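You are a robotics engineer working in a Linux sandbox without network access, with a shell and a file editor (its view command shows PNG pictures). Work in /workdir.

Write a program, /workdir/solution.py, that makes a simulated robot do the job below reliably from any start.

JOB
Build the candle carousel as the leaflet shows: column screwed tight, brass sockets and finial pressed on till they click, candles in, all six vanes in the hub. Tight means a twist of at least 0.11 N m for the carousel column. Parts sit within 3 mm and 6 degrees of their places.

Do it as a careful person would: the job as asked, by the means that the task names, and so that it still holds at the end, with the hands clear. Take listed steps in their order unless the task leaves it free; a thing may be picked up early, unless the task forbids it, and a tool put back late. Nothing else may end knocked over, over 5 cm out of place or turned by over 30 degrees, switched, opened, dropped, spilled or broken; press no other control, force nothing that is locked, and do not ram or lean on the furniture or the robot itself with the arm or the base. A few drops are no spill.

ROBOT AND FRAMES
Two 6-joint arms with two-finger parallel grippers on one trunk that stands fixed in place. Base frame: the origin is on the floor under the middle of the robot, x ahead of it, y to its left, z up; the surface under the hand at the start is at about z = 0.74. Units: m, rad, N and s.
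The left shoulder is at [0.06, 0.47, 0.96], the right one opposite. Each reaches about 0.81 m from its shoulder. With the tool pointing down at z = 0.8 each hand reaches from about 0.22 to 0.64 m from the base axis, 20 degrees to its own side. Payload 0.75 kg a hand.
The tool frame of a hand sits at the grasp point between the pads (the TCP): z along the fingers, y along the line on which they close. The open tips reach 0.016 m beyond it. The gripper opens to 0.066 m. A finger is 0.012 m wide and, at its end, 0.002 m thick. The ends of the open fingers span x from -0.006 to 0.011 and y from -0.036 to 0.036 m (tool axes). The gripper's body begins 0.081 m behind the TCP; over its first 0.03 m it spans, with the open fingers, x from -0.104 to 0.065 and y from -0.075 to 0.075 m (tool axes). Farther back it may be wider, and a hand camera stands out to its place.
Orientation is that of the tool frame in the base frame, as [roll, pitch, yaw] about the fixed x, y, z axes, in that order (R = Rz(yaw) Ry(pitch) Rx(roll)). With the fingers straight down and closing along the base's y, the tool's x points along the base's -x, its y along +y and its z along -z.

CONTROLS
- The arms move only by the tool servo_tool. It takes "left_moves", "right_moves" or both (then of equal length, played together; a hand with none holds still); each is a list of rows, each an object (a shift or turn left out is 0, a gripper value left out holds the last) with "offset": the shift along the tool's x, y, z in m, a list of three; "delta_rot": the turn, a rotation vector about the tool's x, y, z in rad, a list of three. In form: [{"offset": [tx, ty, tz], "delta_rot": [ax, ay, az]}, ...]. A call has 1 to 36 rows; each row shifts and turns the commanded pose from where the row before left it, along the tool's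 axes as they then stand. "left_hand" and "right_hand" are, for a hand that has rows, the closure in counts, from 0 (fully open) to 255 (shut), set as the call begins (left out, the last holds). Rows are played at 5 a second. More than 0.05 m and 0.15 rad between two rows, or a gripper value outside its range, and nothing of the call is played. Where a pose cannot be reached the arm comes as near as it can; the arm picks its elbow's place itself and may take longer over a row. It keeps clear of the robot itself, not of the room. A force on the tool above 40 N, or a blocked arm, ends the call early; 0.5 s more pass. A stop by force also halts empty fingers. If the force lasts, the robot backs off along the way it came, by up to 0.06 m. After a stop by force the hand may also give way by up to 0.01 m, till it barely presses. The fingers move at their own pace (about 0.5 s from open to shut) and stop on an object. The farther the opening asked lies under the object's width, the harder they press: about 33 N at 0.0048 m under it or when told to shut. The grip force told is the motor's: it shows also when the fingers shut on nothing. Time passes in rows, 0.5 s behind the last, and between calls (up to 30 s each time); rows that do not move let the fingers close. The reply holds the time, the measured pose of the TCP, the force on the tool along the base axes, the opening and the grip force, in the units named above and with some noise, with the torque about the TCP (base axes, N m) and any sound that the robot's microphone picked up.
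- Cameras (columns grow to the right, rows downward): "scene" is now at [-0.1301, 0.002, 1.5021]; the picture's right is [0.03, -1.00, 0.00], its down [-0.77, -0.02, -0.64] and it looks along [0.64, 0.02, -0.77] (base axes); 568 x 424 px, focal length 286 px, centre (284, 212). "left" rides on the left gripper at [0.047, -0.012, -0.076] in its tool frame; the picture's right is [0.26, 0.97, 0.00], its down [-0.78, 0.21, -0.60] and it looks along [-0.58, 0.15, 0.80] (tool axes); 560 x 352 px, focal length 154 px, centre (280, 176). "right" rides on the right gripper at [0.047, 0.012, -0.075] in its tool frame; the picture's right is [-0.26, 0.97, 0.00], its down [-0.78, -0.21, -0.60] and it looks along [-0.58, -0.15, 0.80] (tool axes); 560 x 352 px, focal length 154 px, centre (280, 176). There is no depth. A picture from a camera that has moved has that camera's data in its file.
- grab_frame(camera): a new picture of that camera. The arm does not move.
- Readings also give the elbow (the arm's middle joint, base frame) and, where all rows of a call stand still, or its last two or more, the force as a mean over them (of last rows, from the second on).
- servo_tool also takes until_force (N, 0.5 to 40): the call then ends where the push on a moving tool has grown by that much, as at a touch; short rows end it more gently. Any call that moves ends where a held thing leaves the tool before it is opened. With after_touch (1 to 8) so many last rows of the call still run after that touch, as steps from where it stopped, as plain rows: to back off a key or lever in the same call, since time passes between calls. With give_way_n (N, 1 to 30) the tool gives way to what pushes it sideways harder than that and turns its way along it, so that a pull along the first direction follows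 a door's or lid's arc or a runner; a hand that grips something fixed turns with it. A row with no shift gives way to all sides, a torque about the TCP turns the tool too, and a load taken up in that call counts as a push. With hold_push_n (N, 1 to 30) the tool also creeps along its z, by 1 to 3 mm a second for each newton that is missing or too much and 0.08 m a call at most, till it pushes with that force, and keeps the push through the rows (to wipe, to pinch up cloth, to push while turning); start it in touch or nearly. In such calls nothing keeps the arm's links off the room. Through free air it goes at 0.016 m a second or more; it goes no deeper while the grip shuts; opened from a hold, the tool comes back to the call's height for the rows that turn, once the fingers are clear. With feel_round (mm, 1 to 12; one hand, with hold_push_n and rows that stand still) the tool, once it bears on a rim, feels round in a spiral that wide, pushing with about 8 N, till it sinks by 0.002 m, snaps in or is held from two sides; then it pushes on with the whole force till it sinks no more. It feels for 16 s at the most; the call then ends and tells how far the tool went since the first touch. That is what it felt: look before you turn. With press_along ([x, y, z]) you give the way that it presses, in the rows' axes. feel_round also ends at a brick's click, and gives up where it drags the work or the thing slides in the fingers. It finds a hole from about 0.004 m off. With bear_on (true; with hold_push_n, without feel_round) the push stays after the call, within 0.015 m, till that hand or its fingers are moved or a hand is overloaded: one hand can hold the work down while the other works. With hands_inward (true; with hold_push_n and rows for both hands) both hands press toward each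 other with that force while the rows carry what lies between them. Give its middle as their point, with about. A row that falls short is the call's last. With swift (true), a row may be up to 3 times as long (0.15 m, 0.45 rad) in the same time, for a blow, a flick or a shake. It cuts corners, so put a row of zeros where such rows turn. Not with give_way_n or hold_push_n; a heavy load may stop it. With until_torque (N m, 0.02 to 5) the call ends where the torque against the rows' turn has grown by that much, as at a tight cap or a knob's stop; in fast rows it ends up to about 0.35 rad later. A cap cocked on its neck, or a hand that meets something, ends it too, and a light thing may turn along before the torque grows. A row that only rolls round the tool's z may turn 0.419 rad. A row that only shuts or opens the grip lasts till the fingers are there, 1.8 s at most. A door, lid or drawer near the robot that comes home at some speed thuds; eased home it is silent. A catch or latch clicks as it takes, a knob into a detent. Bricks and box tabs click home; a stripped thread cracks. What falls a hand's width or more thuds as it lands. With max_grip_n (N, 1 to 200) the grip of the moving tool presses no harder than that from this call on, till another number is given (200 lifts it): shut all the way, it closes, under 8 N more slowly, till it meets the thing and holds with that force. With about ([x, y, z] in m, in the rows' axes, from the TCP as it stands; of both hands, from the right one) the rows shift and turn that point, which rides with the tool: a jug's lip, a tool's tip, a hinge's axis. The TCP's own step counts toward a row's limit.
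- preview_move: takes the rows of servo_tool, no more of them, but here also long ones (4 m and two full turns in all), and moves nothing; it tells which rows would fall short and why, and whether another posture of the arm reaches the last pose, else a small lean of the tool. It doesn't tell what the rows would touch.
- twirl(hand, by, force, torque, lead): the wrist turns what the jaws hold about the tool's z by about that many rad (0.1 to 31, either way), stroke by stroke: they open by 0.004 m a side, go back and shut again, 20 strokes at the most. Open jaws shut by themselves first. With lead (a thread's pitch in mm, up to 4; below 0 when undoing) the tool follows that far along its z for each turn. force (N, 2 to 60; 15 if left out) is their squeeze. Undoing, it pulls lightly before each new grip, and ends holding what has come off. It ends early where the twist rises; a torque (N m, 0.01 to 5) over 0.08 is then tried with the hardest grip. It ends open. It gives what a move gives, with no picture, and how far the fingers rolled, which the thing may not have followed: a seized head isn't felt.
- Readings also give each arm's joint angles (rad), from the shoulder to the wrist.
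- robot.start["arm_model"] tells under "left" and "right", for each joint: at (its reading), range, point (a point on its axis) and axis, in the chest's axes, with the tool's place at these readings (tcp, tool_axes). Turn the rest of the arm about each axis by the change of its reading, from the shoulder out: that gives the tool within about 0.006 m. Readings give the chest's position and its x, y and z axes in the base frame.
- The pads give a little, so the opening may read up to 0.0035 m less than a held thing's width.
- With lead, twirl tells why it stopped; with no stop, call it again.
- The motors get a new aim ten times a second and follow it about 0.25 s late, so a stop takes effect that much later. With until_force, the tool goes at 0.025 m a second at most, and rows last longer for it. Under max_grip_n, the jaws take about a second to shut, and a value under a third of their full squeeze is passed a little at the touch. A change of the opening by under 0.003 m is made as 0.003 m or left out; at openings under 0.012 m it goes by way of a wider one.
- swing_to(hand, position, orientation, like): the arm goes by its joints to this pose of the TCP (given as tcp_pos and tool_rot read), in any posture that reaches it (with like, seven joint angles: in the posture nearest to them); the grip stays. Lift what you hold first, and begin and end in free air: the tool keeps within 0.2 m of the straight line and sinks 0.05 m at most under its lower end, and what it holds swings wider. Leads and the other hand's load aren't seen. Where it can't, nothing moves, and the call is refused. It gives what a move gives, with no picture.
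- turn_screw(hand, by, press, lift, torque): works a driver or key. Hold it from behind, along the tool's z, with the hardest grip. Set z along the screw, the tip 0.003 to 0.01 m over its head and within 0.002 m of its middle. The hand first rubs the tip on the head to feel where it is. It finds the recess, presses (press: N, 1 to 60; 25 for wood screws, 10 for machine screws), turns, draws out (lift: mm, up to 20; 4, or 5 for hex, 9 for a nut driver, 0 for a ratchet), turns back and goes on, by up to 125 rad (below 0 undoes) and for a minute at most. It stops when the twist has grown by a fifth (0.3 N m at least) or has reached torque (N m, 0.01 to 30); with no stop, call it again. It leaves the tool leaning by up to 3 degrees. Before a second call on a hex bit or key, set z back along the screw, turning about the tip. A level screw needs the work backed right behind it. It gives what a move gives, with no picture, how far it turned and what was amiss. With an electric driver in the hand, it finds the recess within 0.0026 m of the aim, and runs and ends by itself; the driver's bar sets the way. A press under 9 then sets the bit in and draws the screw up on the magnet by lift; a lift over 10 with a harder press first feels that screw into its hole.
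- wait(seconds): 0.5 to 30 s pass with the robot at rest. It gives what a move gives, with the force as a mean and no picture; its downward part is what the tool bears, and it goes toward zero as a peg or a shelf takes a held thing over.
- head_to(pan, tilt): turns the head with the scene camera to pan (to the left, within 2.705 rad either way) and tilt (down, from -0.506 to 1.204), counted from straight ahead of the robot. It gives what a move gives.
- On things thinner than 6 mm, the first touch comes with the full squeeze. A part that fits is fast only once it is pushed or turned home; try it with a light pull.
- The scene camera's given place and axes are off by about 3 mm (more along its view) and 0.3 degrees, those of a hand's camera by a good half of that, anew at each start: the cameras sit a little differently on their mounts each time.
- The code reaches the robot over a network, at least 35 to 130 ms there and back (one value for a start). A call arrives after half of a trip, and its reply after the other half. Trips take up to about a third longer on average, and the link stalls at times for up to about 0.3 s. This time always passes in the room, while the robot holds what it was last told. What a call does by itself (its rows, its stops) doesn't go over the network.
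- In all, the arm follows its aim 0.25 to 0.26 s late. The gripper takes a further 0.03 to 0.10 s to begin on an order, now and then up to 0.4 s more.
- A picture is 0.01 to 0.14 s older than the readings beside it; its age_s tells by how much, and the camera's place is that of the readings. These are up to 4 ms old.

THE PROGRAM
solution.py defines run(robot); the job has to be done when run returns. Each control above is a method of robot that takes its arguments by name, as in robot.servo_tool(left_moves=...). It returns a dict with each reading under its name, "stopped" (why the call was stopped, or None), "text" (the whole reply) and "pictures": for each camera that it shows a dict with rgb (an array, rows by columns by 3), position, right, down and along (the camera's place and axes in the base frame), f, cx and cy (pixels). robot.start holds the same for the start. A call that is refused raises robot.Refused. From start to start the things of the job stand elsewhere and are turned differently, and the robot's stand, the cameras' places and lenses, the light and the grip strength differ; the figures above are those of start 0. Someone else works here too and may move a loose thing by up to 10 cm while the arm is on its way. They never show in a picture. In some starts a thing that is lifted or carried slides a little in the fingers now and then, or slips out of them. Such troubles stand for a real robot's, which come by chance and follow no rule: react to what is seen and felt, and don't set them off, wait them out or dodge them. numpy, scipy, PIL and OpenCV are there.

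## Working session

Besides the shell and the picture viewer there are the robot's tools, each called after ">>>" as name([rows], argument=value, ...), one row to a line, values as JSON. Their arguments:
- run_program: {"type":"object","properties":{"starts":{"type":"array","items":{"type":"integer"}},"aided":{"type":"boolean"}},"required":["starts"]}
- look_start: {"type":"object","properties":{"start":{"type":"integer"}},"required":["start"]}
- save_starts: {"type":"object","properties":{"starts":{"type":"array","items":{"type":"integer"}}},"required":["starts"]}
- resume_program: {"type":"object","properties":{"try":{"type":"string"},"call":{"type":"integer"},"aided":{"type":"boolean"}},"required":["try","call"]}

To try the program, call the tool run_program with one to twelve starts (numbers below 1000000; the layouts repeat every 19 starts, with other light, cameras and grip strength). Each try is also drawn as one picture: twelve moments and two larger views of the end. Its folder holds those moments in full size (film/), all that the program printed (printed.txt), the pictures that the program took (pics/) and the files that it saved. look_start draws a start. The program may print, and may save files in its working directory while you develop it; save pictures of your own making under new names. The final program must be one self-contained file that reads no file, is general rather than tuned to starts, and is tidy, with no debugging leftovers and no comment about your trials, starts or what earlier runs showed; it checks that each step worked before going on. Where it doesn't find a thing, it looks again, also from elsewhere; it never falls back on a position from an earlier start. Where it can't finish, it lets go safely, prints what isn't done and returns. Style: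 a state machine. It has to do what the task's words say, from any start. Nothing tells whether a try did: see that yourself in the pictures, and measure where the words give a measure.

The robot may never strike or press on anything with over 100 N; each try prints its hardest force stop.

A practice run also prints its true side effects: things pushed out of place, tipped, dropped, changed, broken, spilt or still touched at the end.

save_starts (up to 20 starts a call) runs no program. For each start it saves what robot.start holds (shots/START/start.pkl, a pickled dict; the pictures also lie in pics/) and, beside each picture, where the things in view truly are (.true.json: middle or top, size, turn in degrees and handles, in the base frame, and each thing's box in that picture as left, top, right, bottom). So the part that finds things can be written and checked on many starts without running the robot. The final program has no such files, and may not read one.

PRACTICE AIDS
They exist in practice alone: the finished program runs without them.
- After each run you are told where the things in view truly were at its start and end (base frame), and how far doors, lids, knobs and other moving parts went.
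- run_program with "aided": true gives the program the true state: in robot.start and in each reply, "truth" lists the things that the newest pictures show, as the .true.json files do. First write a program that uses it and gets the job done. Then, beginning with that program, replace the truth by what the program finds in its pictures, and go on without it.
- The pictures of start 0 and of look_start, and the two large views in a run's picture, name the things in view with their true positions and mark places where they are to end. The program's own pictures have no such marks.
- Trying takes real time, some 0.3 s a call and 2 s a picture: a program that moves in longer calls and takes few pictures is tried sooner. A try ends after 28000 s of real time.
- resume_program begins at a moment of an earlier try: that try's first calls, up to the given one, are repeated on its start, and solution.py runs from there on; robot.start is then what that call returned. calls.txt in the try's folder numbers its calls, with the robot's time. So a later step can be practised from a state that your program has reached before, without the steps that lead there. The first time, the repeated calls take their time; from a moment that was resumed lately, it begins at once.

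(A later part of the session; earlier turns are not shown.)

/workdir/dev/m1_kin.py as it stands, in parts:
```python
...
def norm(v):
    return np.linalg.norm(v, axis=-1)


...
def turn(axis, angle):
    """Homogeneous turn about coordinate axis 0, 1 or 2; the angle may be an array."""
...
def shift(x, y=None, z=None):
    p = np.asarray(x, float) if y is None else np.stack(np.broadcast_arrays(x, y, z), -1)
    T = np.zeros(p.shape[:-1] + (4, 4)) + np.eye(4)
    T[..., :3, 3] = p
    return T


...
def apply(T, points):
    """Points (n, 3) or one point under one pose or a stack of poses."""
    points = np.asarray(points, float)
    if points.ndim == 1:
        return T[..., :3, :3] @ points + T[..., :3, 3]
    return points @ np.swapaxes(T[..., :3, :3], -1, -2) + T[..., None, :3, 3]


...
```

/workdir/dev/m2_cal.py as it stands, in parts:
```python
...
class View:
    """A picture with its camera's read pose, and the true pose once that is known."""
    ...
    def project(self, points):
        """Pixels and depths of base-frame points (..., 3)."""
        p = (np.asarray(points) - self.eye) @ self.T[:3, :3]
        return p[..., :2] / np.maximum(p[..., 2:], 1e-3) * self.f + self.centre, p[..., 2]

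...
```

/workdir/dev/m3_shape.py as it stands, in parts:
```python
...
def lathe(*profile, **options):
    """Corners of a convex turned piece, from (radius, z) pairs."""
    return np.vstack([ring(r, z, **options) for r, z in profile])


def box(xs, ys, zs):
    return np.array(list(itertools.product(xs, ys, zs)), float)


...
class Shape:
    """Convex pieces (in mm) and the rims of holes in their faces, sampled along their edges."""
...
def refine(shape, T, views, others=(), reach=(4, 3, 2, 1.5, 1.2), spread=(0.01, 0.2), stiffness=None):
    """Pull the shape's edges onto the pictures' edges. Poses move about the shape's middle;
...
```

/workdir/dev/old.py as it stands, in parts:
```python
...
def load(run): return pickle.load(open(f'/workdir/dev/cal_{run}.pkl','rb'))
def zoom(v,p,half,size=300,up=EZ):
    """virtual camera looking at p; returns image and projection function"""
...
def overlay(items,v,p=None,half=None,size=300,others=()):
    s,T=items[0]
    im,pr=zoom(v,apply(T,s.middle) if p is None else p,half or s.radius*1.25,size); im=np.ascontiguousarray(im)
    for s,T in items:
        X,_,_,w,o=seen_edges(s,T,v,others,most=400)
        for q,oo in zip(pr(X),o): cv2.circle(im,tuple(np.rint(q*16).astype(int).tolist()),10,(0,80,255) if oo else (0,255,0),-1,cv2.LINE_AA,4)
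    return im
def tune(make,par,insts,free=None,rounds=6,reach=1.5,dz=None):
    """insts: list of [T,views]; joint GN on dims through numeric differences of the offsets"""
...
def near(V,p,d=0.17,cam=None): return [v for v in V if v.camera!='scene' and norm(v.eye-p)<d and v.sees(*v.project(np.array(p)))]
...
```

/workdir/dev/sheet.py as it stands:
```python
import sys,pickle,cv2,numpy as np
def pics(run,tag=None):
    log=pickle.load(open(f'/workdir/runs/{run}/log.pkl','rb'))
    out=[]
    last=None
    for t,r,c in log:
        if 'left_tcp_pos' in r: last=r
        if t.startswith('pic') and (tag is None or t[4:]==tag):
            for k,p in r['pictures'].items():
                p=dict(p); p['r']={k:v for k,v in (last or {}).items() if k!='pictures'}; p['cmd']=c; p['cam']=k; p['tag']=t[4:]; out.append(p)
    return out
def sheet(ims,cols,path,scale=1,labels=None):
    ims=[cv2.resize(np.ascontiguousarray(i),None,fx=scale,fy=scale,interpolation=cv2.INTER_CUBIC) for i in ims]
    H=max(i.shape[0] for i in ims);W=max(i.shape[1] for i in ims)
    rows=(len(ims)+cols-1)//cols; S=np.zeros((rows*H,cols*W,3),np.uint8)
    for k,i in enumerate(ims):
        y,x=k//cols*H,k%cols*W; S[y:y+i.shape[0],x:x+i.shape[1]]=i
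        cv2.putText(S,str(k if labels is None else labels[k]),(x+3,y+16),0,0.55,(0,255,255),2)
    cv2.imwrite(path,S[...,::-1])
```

View /workdir/v/a.png

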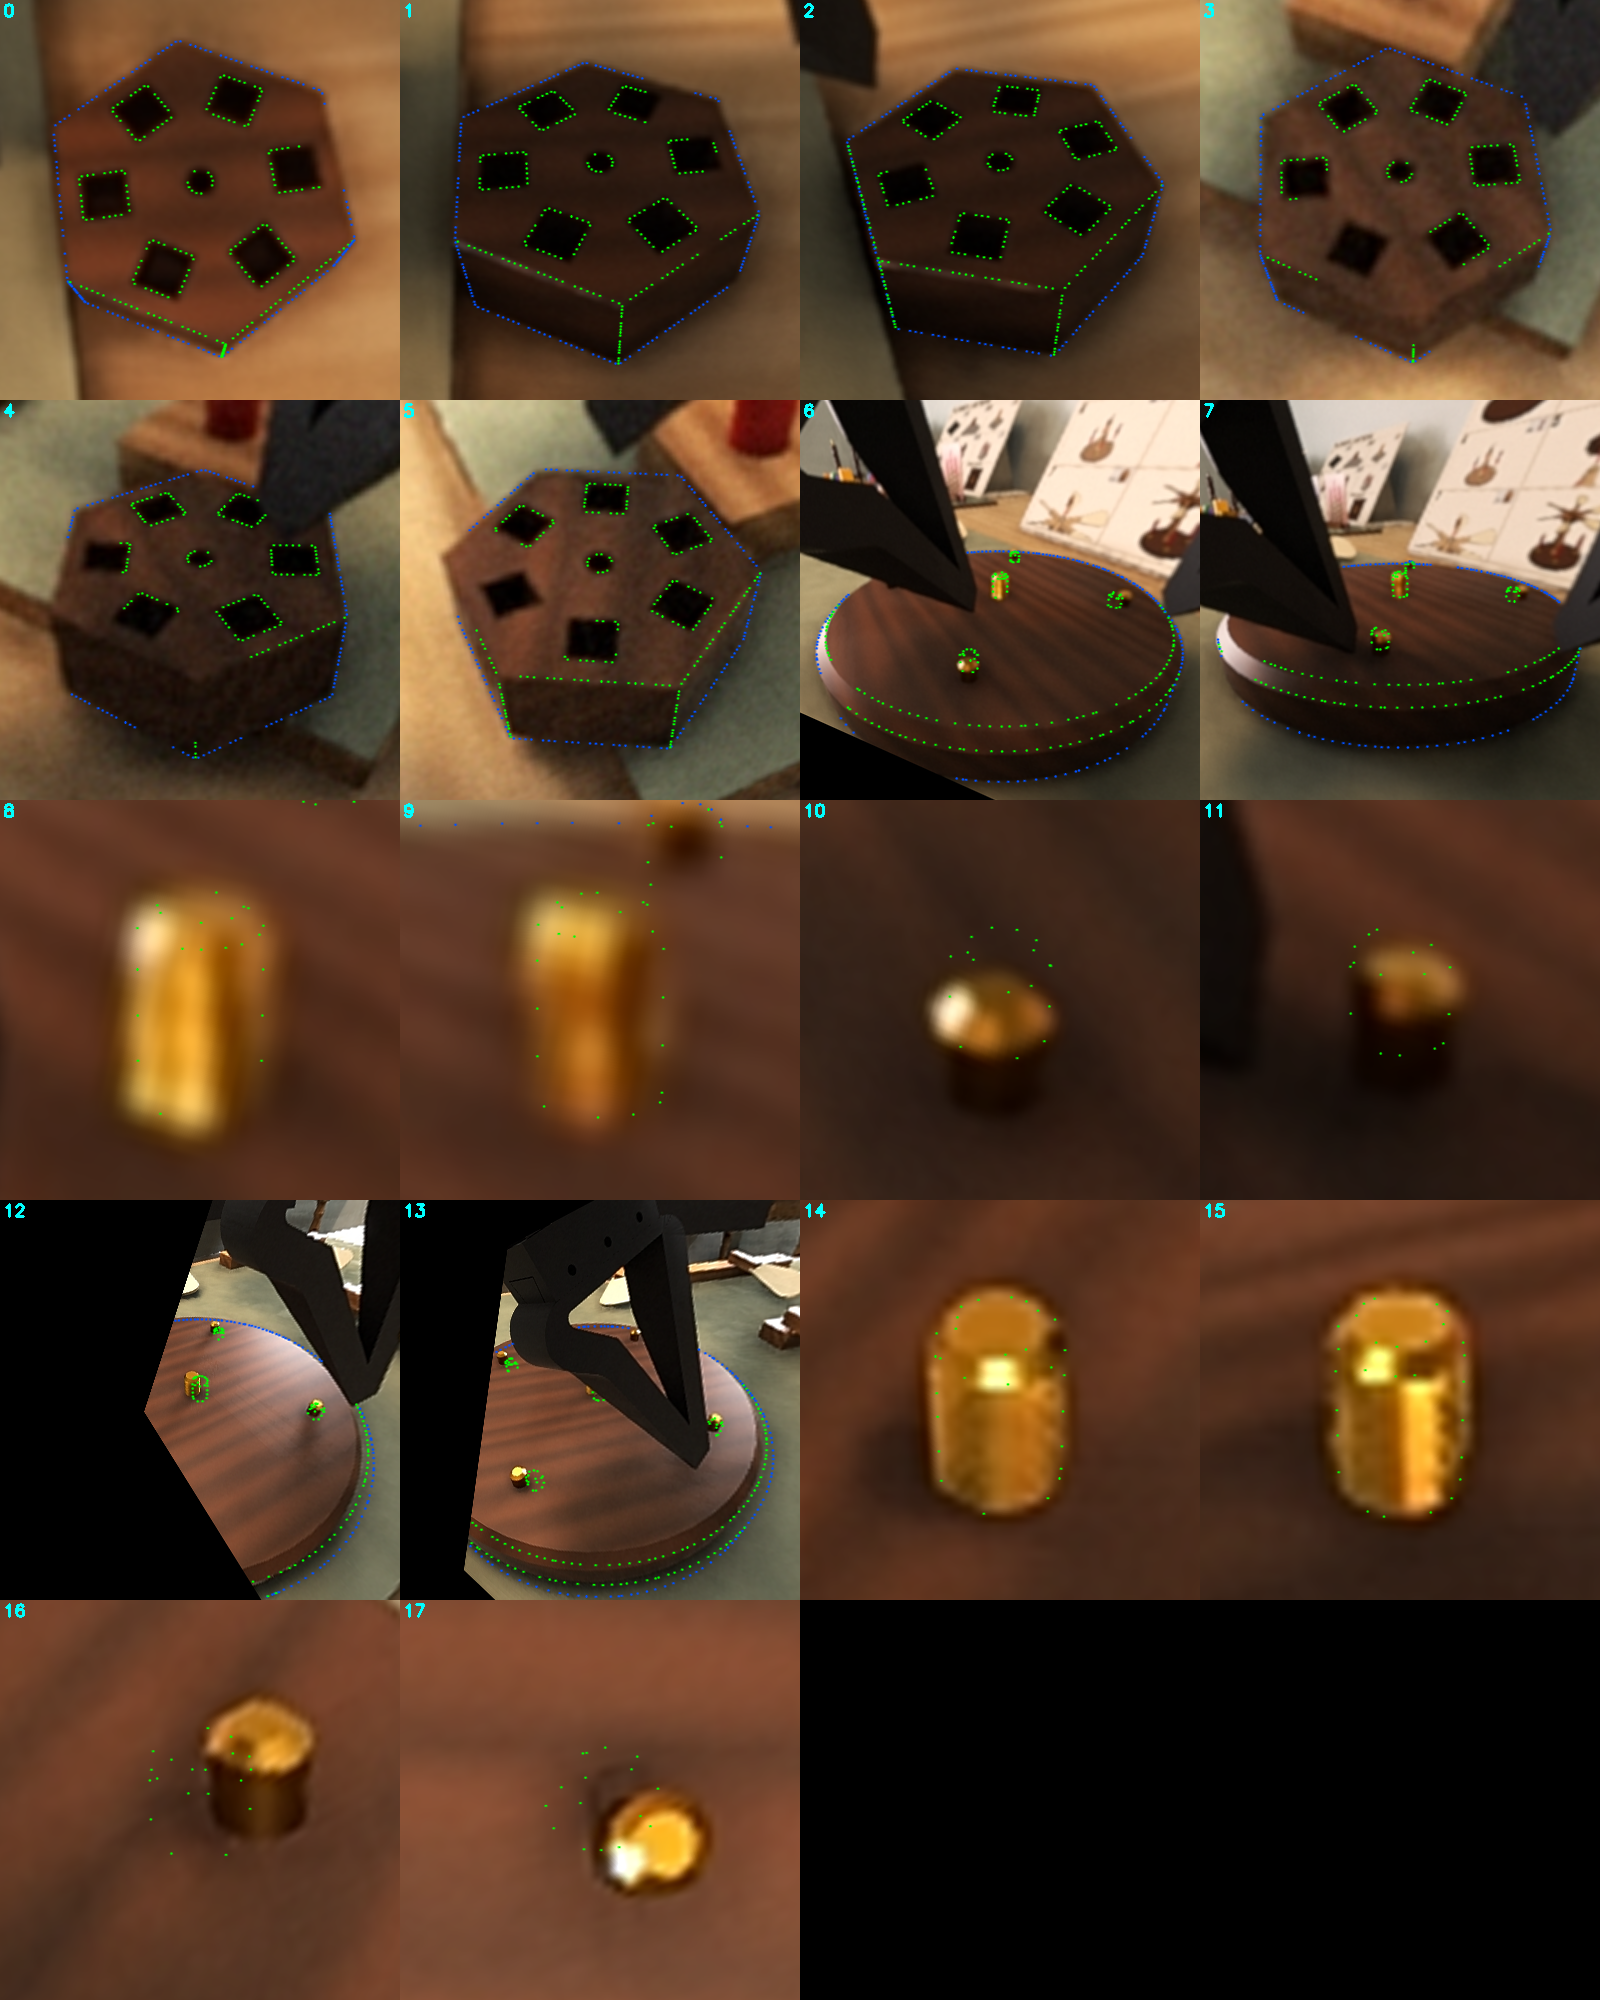

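```bash
cd /workdir/dev; cat > t_dim4.py <<'E'
from old import *
rig,V=load('008_start12'); rig2,V2=load('004_start15'); _,V7=load('007_start12')
def foot(r,h1,r2,h,rp,pp,hp,rs,hs):
    return Shape([lathe((r,0),(r,h1),(r2,h),count=96),lathe((rs,h),(rs,hs-1.2),(rs-1.2,hs),count=16)]+[lathe((rp,h),(rp,hp-1),(rp-1,hp),count=16,centre=pp*np.array([np.cos(a),np.sin(a)])) for a in np.pi/4+np.arange(4)*np.pi/2],spacing=0.7)
I=pickle.load(open('/tmp/footI.pkl','rb')); I[1][1]=V2[10:16]
par=dict(r=85,h1=13.6,r2=80.8,h=18,rp=3,pp=62,hp=24,rs=4,hs=30)
par=tune(foot,par,I,rounds=2,free=['pp','hp','rp','rs','hs']); s=foot(**par)
ims=[]
for T,vs in I:
    print(T)
    for p in ([0.044,-0.044,0.02],[-0.044,-0.044,0.02]):
        P=apply(T,np.array(p)); ims+=[overlay([(s,T)],v,P,0.012,size=400) for v in sorted(near(vs,P,0.2),key=lambda v:norm(v.eye-P))[:2]]
ims=ims[:8]
for tag,c in (('rack',[0.566,0.275,0.764]),('vaneB',[0.321,0.194,0.751])):
    vs=[v for v in V7 if v.tag==tag]; print(len(vs))
    ims+=[zoom(v,c,0.062,400)[0] for v in vs[:12:2][:6]]
sheet(ims,4,'../v/a.png')
print([(v.tag,v.joints,v.camera) for v in near(V2,[0.501,0.178,0.766],0.19)])
E
python t_dim4.py
```

```text
0.653 {'r': 85.0, 'h1': 13.6, 'r2': 80.8, 'h': 18.0, 'rp': 2.8, 'pp': 62.21, 'hp': 24.22, 'rs': 3.91, 'hs': 29.59}
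0.65 {'r': 85.0, 'h1': 13.6, 'r2': 80.8, 'h': 18.0, 'rp': 2.69, 'pp': 62.17, 'hp': 24.21, 'rs': 3.92, 'hs': 29.57}
[[ 1.     -0.0023  0.0084  0.5495]
 [ 0.0022  1.      0.0053  0.0311]
 [-0.0084 -0.0053  1.      0.7501]
 [ 0.      0.      0.      1.    ]]
[[ 1.      0.0053  0.0042  0.501 ]
 [-0.0053  1.     -0.001   0.1796]
 [-0.0042  0.001   1.      0.7504]
 [ 0.      0.      0.      1.    ]]
6
13
[('foot', array([ 0.578,  0.763,  1.185,  0.012,  1.189, -0.7  ]), 'left'), ('foot', array([ 0.578,  0.768,  1.18 ,  0.01 ,  1.19 , -0.012]), 'left'), ('foot', array([0.579, 0.768, 1.178, 0.01 , 1.192, 0.691]), 'left'), ('foot', array([ 0.426,  0.613,  1.649,  0.801,  0.639, -1.452]), 'left'), ('foot', array([ 0.576,  0.545,  1.806,  0.059,  0.225, -0.052]), 'left'), ('foot', array([ 0.738,  0.585,  1.66 , -0.792,  0.634,  1.45 ]), 'left'), ('vane31', array([ 0.417,  1.115,  0.618,  0.017,  1.435, -2.274]), 'left'), ('vane31', array([ 0.417,  1.114,  0.621,  0.017,  1.433, -1.487]), 'left'), ('vane31', array([ 0.417,  1.114,  0.616,  0.021,  1.44 , -0.093]), 'left'), ('vane31', array([ 0.372,  0.876,  1.122,  0.18 ,  0.942, -0.431]), 'left'), ('vanerack', array([ 0.583,  1.211,  0.412, -0.374,  1.607,  2.012]), 'left'), ('vanerack', array([ 0.585,  1.213,  0.438, -0.377,  1.595,  2.714]), 'left')]
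```

View /workdir/v/a.png

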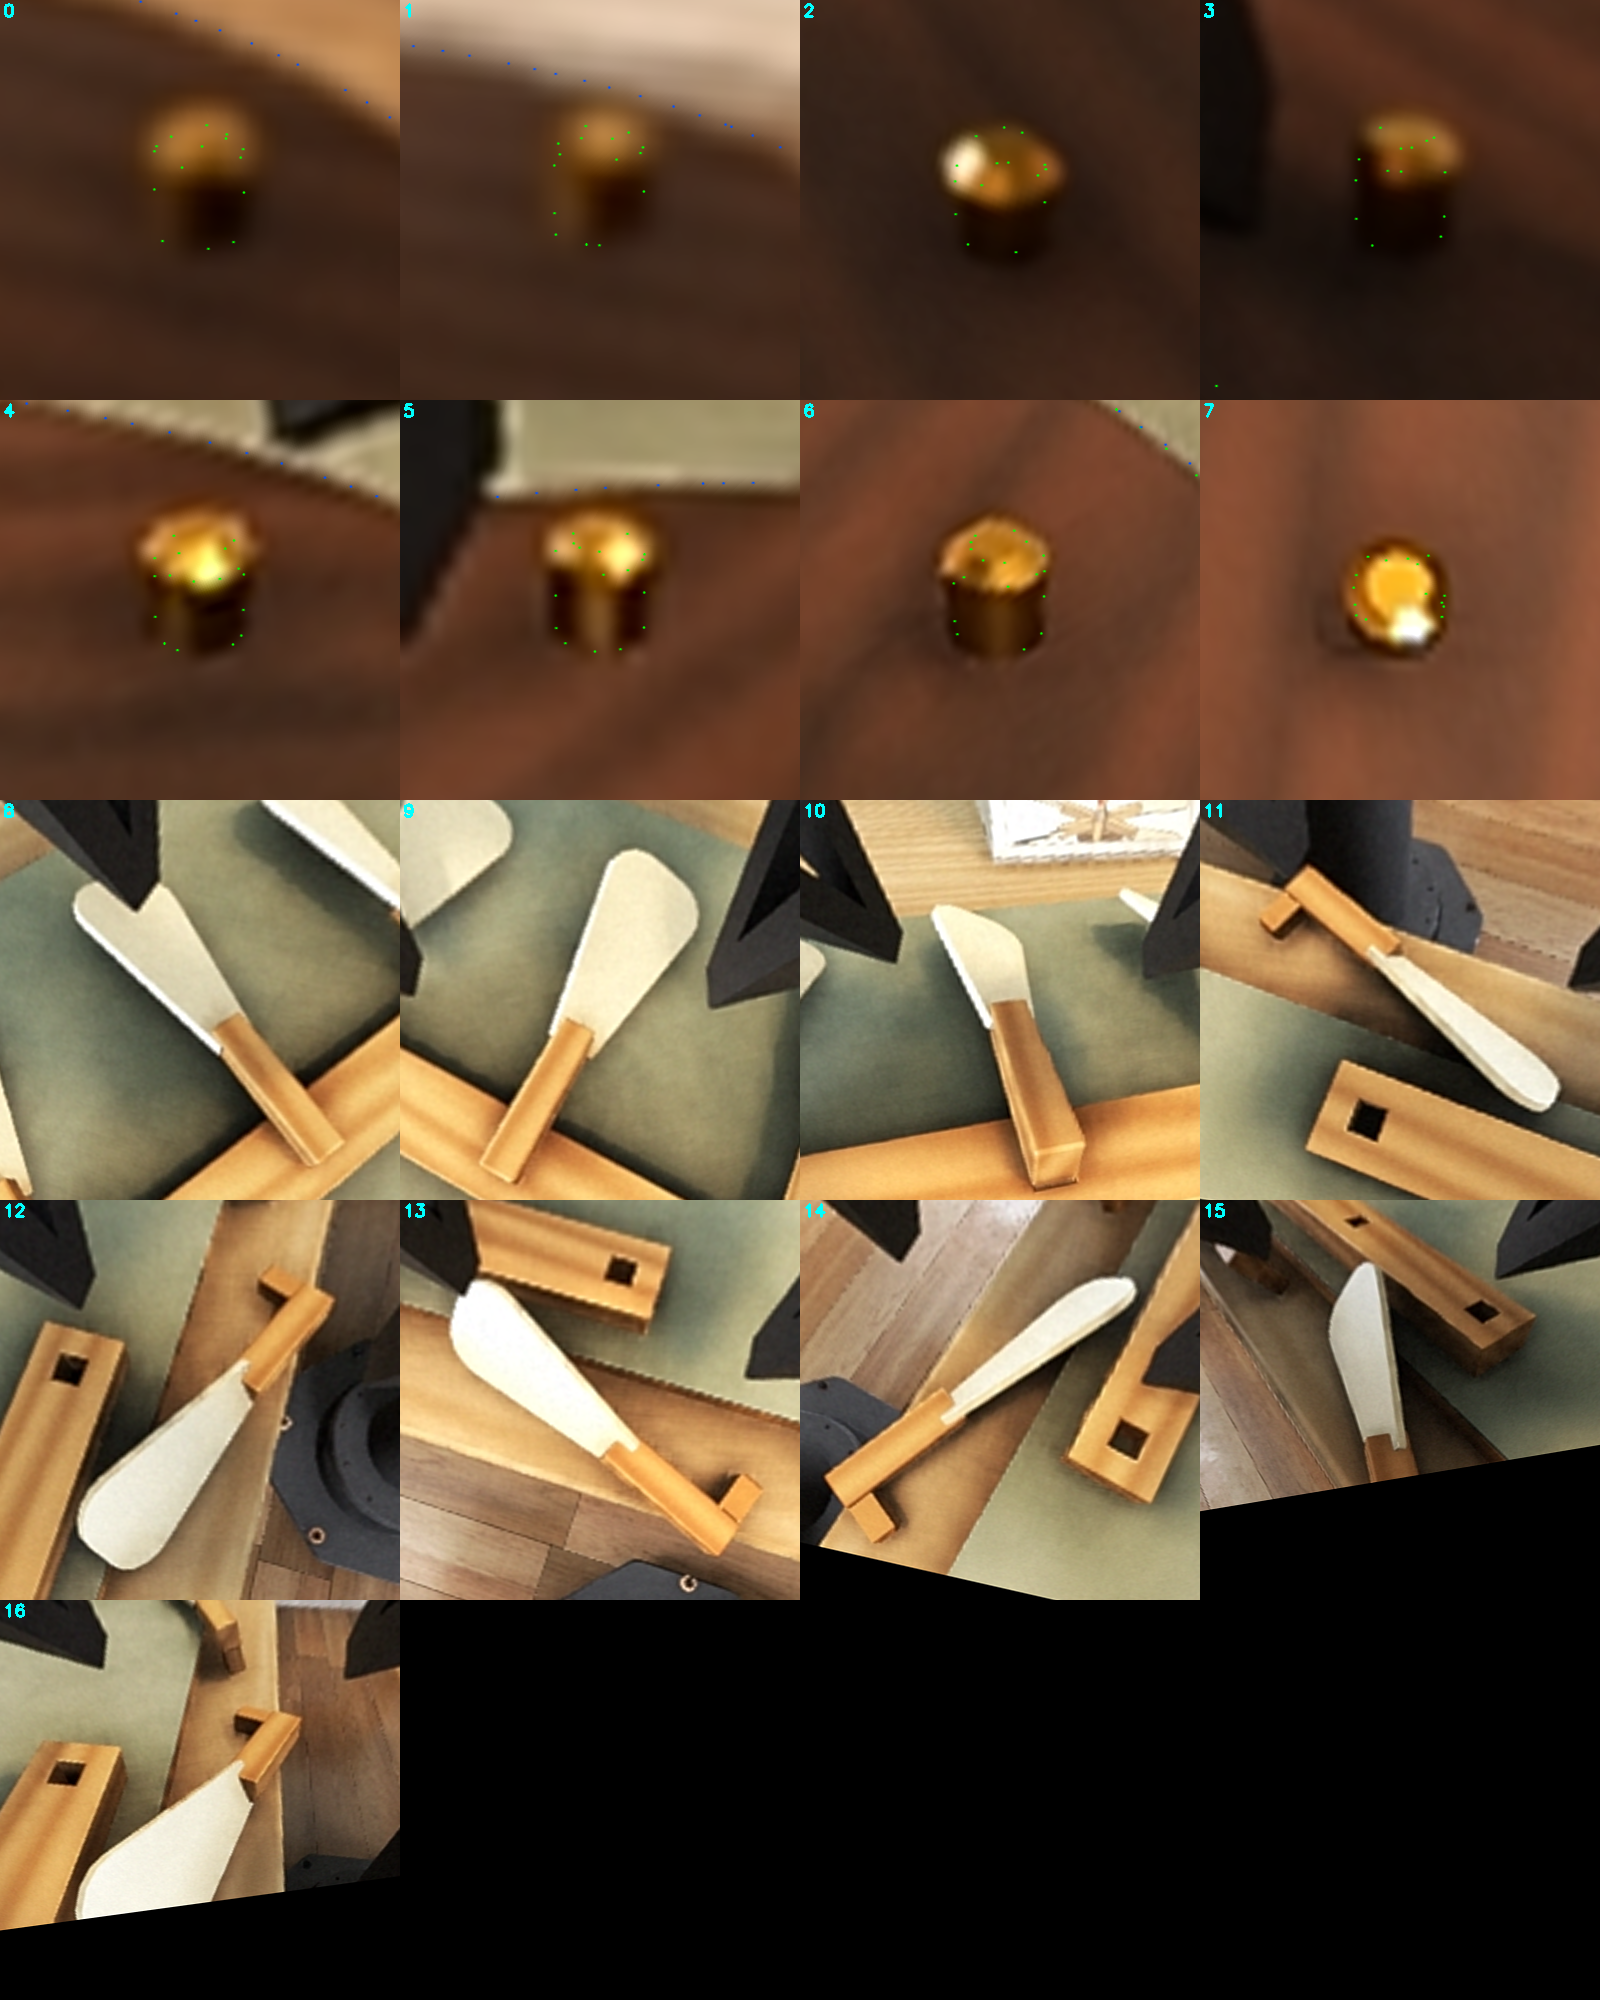

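```bash
cd /workdir/dev; cat > t_dim5.py <<'E'
from old import *
rig,V=load('008_start12'); rig2,V2=load('004_start15'); _,V7=load('007_start12')
def vane(x0,x1,w,h,p,pl,b0,w0,b1,w1,b2,w2,b3,w3,t,pitch,bz):
    o=[(b0,w0),(b1,w1),(b2,w2),(b3,w3)]
    blade=np.array([(x,s*y,z) for x,y in o for s in(-1,1) for z in(-t/2,t/2)])
    return Shape([box((x0,x1),(-w,w),(0,h)),box((-p,p),(-p,p),(-pl,0)),apply(shift(0,0,bz)@turn(0,np.radians(pitch)),blade)],spacing=1.5)
par=dict(x0=-4.5,x1=41,w=4,h=10,p=3.5,pl=12,b0=36,w0=8,b1=92,w1=19,b2=100,w2=16,b3=103.5,w3=9,t=2.5,pitch=30,bz=6); s=vane(**par)
I=[]
for VV,tag,c,yaw,rolls in ((V7,'rack',[0.566,0.275,0.764],0,[0]),(V7,'vaneB',[0.321,0.194,0.751],67,[85,-85]),(V7,'vaneA',[0.318,0.337,0.747],87,[37,-37]),(V2,'vane17',[0.311,0.268,0.753],-23,[17,-17])):
    vs=[v for v in near(VV,c,0.2) if v.tag==tag]
    F=[refine(s,shift(c)@turn(2,np.radians(yaw+dy))@turn(0,np.radians(r))@turn(1,pt)@shift(-s.middle),vs,reach=(10,8,6,4,3,2,1.5)) for r in rolls for dy in (0,) for pt in (-0.15,0,0.15)]; f=max(F,key=lambda f:f.score); print(np.round([g.score for g in F],2),len(vs)); print(f.T); I.append([f.T,vs[::2]])
par=tune(vane,par,I,rounds=5); s=vane(**par); print(s.corners.min(0),s.corners.max(0))
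for T,vs in I: print(T,apply(T,s.middle),np.array([apply(T,p)[:,2].min() for p in s.pieces]))
ims=[overlay([(s,T)],v,size=400,half=0.06) for T,vs in I for v in (vs*2)[:4]]
sheet(ims,4,'../v/a.png')
E
python t_dim5.py
```

```text
[0.5  0.51 0.48] 6
[[ 0.9985  0.0033  0.0546  0.5135]
 [-0.0044  0.9998  0.0213  0.2756]
 [-0.0545 -0.0215  0.9983  0.765 ]
 [ 0.      0.      0.      1.    ]]
[0.13 0.19 0.15 0.21 0.41 0.28] 13
[[ 0.4064 -0.0541 -0.9121  0.299 ]
 [ 0.9112  0.0978  0.4002  0.1488]
 [ 0.0676 -0.9937  0.089   0.7469]
 [ 0.      0.      0.      1.    ]]
[0.14 0.14 0.12 0.24 0.4  0.54] 13
[[ 0.0481 -0.7853 -0.6173  0.3132]
 [ 0.9871 -0.057   0.1495  0.2871]
 [-0.1526 -0.6165  0.7724  0.7529]
 [ 0.      0.      0.      1.    ]]
[0.24 0.46 0.37 0.54 0.53 0.51] 10
[[ 0.916   0.3664  0.1635  0.2659]
 [-0.3988  0.8757  0.2723  0.2881]
 [-0.0434 -0.3146  0.9482  0.7537]
 [ 0.      0.      0.      1.    ]]
0.535 {'x0': -4.58, 'x1': 40.2, 'w': 4.55, 'h': 10.8, 'p': 3.9, 'pl': 12.4, 'b0': 36.8, 'w0': 7.7, 'b1': 92.45, 'w1': 18.95, 'b2': 99.2, 'w2': 16.09, 'b3': 103.67, 'w3': 9.46, 't': 2.59, 'pitch': 29.87, 'bz': 6.01}
0.595 {'x0': -4.49, 'x1': 39.4, 'w': 4.84, 'h': 11.38, 'p': 3.89, 'pl': 13.2, 'b0': 36.79, 'w0': 7.66, 'b1': 92.71, 'w1': 18.89, 'b2': 99.2, 'w2': 15.98, 'b3': 103.72, 'w3': 9.38, 't': 2.68, 'pitch': 29.53, 'bz': 6.02}
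0.645 {'x0': -4.42, 'x1': 39.41, 'w': 4.87, 'h': 11.38, 'p': 3.94, 'pl': 12.94, 'b0': 36.6, 'w0': 7.65, 'b1': 92.93, 'w1': 18.84, 'b2': 99.2, 'w2': 15.88, 'b3': 103.69, 'w3': 9.34, 't': 2.8, 'pitch': 29.13, 'bz': 5.99}
0.658 {'x0': -4.39, 'x1': 39.55, 'w': 4.88, 'h': 11.41, 'p': 3.98, 'pl': 12.98, 'b0': 36.42, 'w0': 7.62, 'b1': 92.72, 'w1': 18.75, 'b2': 99.25, 'w2': 15.84, 'b3': 103.69, 'w3': 9.44, 't': 2.84, 'pitch': 28.75, 'bz': 5.97}
0.664 {'x0': -4.35, 'x1': 39.68, 'w': 4.88, 'h': 11.43, 'p': 4.0, 'pl': 12.94, 'b0': 36.31, 'w0': 7.6, 'b1': 92.54, 'w1': 18.72, 'b2': 99.31, 'w2': 15.85, 'b3': 103.69, 'w3': 9.35, 't': 2.89, 'pitch': 28.55, 'bz': 5.94}
[-0.0044 -0.0171 -0.0129] [0.1037 0.0171 0.0162]
[[ 0.9985 -0.0038  0.054   0.5134]
 [ 0.0034  1.      0.0071  0.2751]
 [-0.054  -0.0069  0.9985  0.765 ]
 [ 0.      0.      0.      1.    ]] [0.5631 0.2753 0.7639] [0.7628 0.7518 0.7558]
[[ 0.3915 -0.0244 -0.9199  0.2993]
 [ 0.9135  0.1307  0.3853  0.1478]
 [ 0.1108 -0.9911  0.0735  0.7447]
 [ 0.      0.      0.      1.    ]] [0.3172 0.1938 0.7504] [0.7394 0.7394 0.739 ]
[[ 0.0526 -0.8165 -0.575   0.3126]
 [ 0.987  -0.045   0.1542  0.2869]
 [-0.1518 -0.5757  0.8035  0.7528]
 [ 0.      0.      0.      1.    ]] [0.3143 0.3361 0.7466] [0.744  0.7395 0.7392]
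[[ 0.9155  0.3671  0.1645  0.2658]
 [-0.3994  0.8785  0.2623  0.2883]
 [-0.0482 -0.3059  0.9509  0.754 ]
 [ 0.      0.      0.      1.    ]] [0.3115 0.2688 0.7531] [0.7506 0.7402 0.7503]
```

View /workdir/v/a.png

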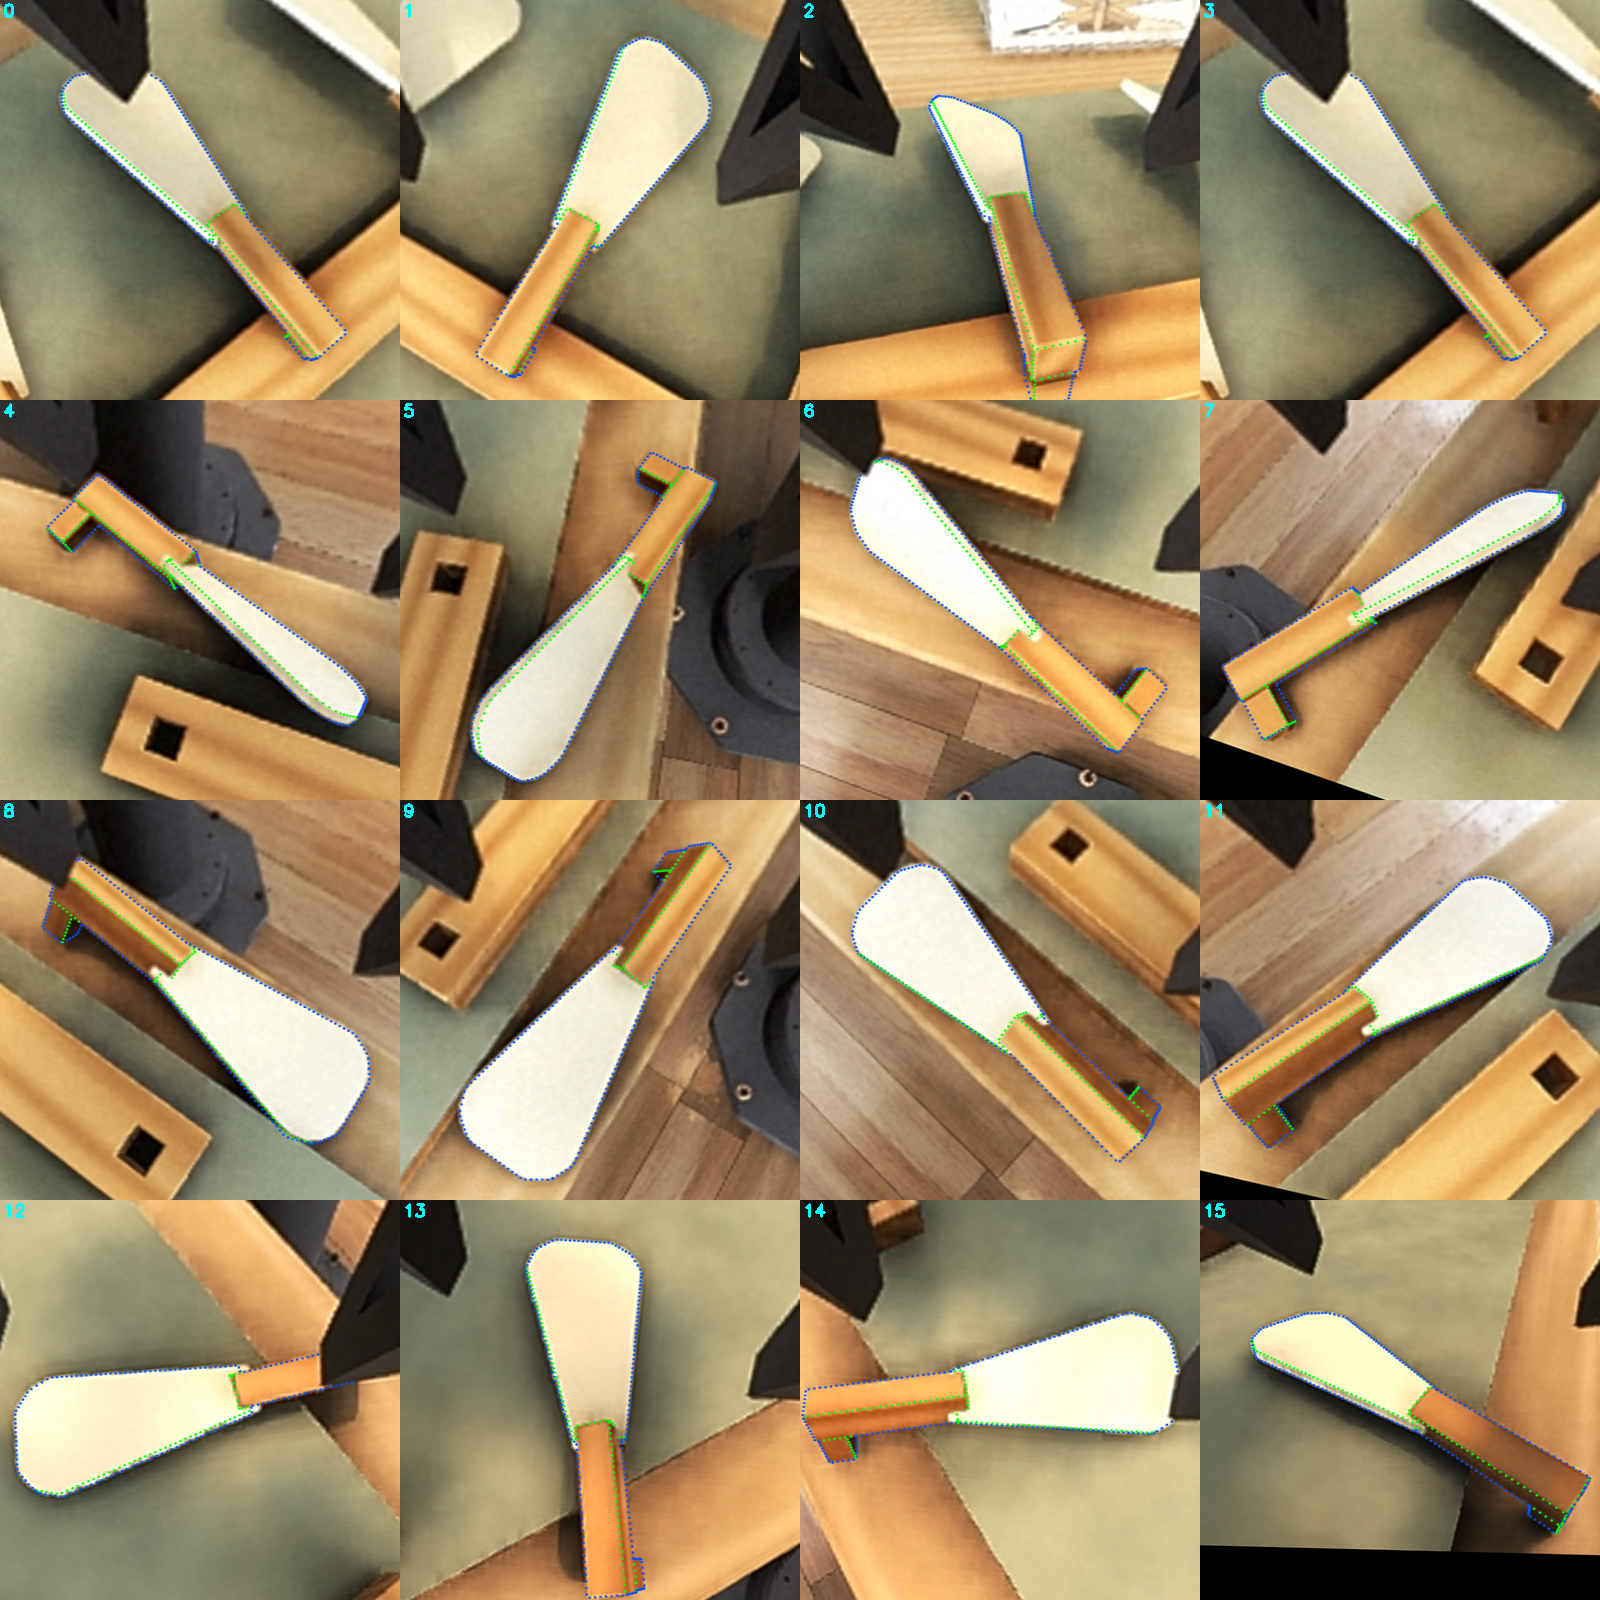

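```bash
cd /workdir/dev
cat > t_map.py <<'E'
from old import *
import json
ims=[];S=520
for s in range(19):
    st=pickle.load(open(f'/workdir/shots/{s}/start.pkl','rb')); v=View('scene',st['pictures']['scene'])
    X,Y=np.meshgrid(np.arange(0.80,0.2,-1/S),np.arange(0.72,-0.55,-1/S),indexing='ij')
    im=cv2.remap(v.rgb,v.project(np.stack([X,Y,X*0+0.755],-1))[0].astype(np.float32),None,cv2.INTER_CUBIC)
    px=lambda x,y:(int((0.72-y)*S),int((0.8-x)*S))
    th={}
    for c in('scene','left','right'):
        for t in json.load(open(f'/workdir/shots/{s}/pics/000_{c}.true.json'))['things']: th[str(t['centre'])]=t
    for t in th.values():
        c=t['centre']
        if 'foot' in t['name'] and 'carousel' in t['name']: cv2.circle(im,px(*c[:2]),int(0.085*S),(255,0,0),1); print(s,c,'L %.3f R %.3f'%(np.hypot(c[0]-.06,c[1]-.47),np.hypot(c[0]-.06,c[1]+.47)),[(t['name'].split()[-1][:4],t['centre'][:2],t['tilt']) for t in th.values() if t['name'] in('fan hub','carousel column','candle socket') or (t['name']=='fan vane' and t['tilt']!=3)])
        elif t['name'] in('fan hub','carousel column','candle socket','fan vane','chime candle'): cv2.circle(im,px(*c[:2]),3,(255,0,255),-1)
    for y in(0.47,-0.47): cv2.circle(im,px(0.06,y),int(0.585*S),(0,255,0),1)
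    ims.append(im)
sheet(ims[:10],2,'../v/a.png'); sheet(ims[10:],2,'../v/b.png',labels=range(10,19))
E
python t_map.py
```

```text
0 [0.553, 0.13, 0.766] L 0.599 R 0.777 [('hub', [0.371, 0.096], 0), ('vane', [0.365, 0.188], 17), ('colu', [0.429, -0.077], 91), ('sock', [0.359, -0.102], 0), ('sock', [0.314, -0.26], 0), ('sock', [0.564, -0.067], 0)]
1 [0.503, -0.02, 0.766] L 0.661 R 0.631 [('hub', [0.298, -0.007], 0), ('vane', [0.413, 0.436], 34), ('vane', [0.302, 0.101], 17), ('colu', [0.644, -0.175], 91), ('sock', [0.62, -0.345], 63), ('sock', [0.468, -0.404], 0), ('sock', [0.51, -0.156], 0)]
2 [0.503, 0.044, 0.766] L 0.615 R 0.679 [('hub', [0.327, -0.056], 0), ('vane', [0.441, 0.498], 34), ('vane', [0.303, 0.138], 17), ('vane', [0.337, 0.418], 17), ('colu', [0.592, -0.082], 91), ('sock', [0.656, -0.231], 0), ('sock', [0.293, -0.129], 0), ('sock', [0.328, -0.184], 0)]
3 [0.548, 0.017, 0.766] L 0.666 R 0.689 [('hub', [0.41, -0.368], 0), ('vane', [0.335, 0.435], 13), ('vane', [0.546, 0.379], 17), ('colu', [0.592, -0.177], 91), ('sock', [0.394, -0.19], 0), ('sock', [0.323, -0.214], 68), ('sock', [0.543, -0.353], 0)]
4 [0.603, 0.18, 0.766] L 0.616 R 0.847 [('hub', [0.487, -0.209], 0), ('vane', [0.443, 0.571], 29), ('vane', [0.368, 0.377], 8), ('vane', [0.645, 0.532], 17), ('colu', [0.375, 0.078], 94), ('sock', [0.407, 0.26], 0), ('sock', [0.524, 0.046], 0), ('sock', [0.657, -0.19], 0)]
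5 [0.553, 0.03, 0.766] L 0.661 R 0.702 [('hub', [0.517, -0.219], 0), ('vane', [0.358, 0.176], 6), ('vane', [0.565, 0.427], 7), ('vane', [0.412, 0.46], 34), ('colu', [0.34, -0.17], 93), ('sock', [0.307, 0.059], 109), ('sock', [0.657, -0.377], 0), ('sock', [0.559, -0.132], 0)]
6 [0.503, -0.09, 0.766] L 0.714 R 0.584 [('hub', [0.587, -0.244], 0), ('vane', [0.42, 0.387], 31), ('colu', [0.346, -0.043], 88), ('sock', [0.335, -0.241], 0), ('sock', [0.444, -0.325], 0), ('sock', [0.504, -0.213], 0)]
7 [0.553, 0.03, 0.766] L 0.661 R 0.702 [('hub', [0.329, -0.373], 16), ('vane', [0.342, 0.387], 33), ('vane', [0.478, 0.481], 31), ('vane', [0.363, 0.126], 17), ('vane', [0.731, 0.291], 31), ('colu', [0.386, 0.017], 91), ('sock', [0.669, -0.209], 9), ('sock', [0.445, -0.118], 0), ('sock', [0.425, -0.398], 0)]
8 [0.559, 0.143, 0.766] L 0.597 R 0.790 [('hub', [0.401, -0.003], 0), ('vane', [0.349, 0.491], 31), ('vane', [0.31, 0.251], 31), ('colu', [0.549, -0.348], 91), ('sock', [0.512, -0.017], 0), ('sock', [0.605, -0.148], 0), ('sock', [0.4, -0.297], 0)]
9 [0.503, -0.07, 0.766] L 0.698 R 0.597 [('hub', [0.28, -0.343], 21), ('vane', [0.404, 0.379], 31), ('colu', [0.642, -0.408], 91), ('sock', [0.276, -0.24], 61), ('sock', [0.324, -0.178], 0), ('sock', [0.481, -0.495], 0)]
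10 [0.493, 0.079, 0.766] L 0.583 R 0.699 [('hub', [0.34, 0.135], 0), ('vane', [0.582, 0.393], 30), ('colu', [0.4, -0.33], 98), ('sock', [0.32, -0.293], 0), ('sock', [0.561, -0.338], 109), ('sock', [0.332, 0.039], 0)]
11 [0.496, -0.012, 0.766] L 0.650 R 0.632 [('hub', [0.344, -0.085], 0), ('vane', [0.345, 0.388], 30), ('vane', [0.272, 0.038], 6), ('colu', [0.359, 0.083], 91), ('sock', [0.36, -0.179], 0), ('sock', [0.3, -0.307], 0), ('sock', [0.63, -0.397], 0)]
12 [0.553, 0.03, 0.766] L 0.661 R 0.702 [('hub', [0.477, -0.386], 0), ('vane', [0.32, 0.337], 37), ('vane', [0.342, 0.057], 17), ('vane', [0.323, 0.194], 85), ('colu', [0.646, -0.098], 91), ('sock', [0.308, -0.178], 109), ('sock', [0.463, -0.15], 0), ('sock', [0.373, -0.125], 0)]
13 [0.558, 0.138, 0.766] L 0.599 R 0.786 [('hub', [0.375, -0.275], 14), ('vane', [0.368, 0.556], 85), ('vane', [0.62, 0.507], 17), ('colu', [0.359, 0.046], 91), ('sock', [0.377, 0.196], 0), ('sock', [0.534, -0.292], 0), ('sock', [0.651, -0.24], 0)]
14 [0.503, 0.08, 0.766] L 0.590 R 0.706 [('hub', [0.653, -0.253], 0), ('vane', [0.397, 0.447], 17), ('vane', [0.308, 0.203], 17), ('colu', [0.484, -0.136], 91), ('sock', [0.276, -0.048], 63), ('sock', [0.349, -0.286], 0), ('sock', [0.567, -0.346], 0)]
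15 [0.503, 0.18, 0.766] L 0.529 R 0.787 [('hub', [0.296, -0.171], 0), ('vane', [0.394, 0.637], 31), ('vane', [0.313, 0.268], 17), ('colu', [0.376, -0.228], 91), ('sock', [0.602, 0.018], 0), ('sock', [0.507, 0.026], 0), ('sock', [0.445, -0.011], 0)]
16 [0.498, 0.042, 0.766] L 0.612 R 0.674 [('hub', [0.587, -0.335], 0), ('vane', [0.33, 0.431], 29), ('vane', [0.532, 0.4], 17), ('colu', [0.581, -0.216], 91), ('sock', [0.363, -0.137], 0), ('sock', [0.599, -0.259], 0), ('sock', [0.346, 0.013], 0)]
17 [0.503, -0.02, 0.766] L 0.661 R 0.631 [('hub', [0.307, -0.16], 0), ('vane', [0.346, 0.362], 71), ('vane', [0.274, 0.168], 12), ('colu', [0.376, 0.079], 91), ('sock', [0.275, -0.386], 60), ('sock', [0.272, 0.042], 0), ('sock', [0.64, -0.325], 110)]
18 [0.503, 0.08, 0.766] L 0.590 R 0.706 [('hub', [0.525, -0.143], 0), ('vane', [0.383, 0.484], 85), ('vane', [0.287, 0.235], 29), ('vane', [0.619, 0.235], 85), ('colu', [0.521, 0.216], 89), ('sock', [0.521, -0.302], 0), ('sock', [0.594, -0.278], 0), ('sock', [0.62, -0.181], 9)]
```

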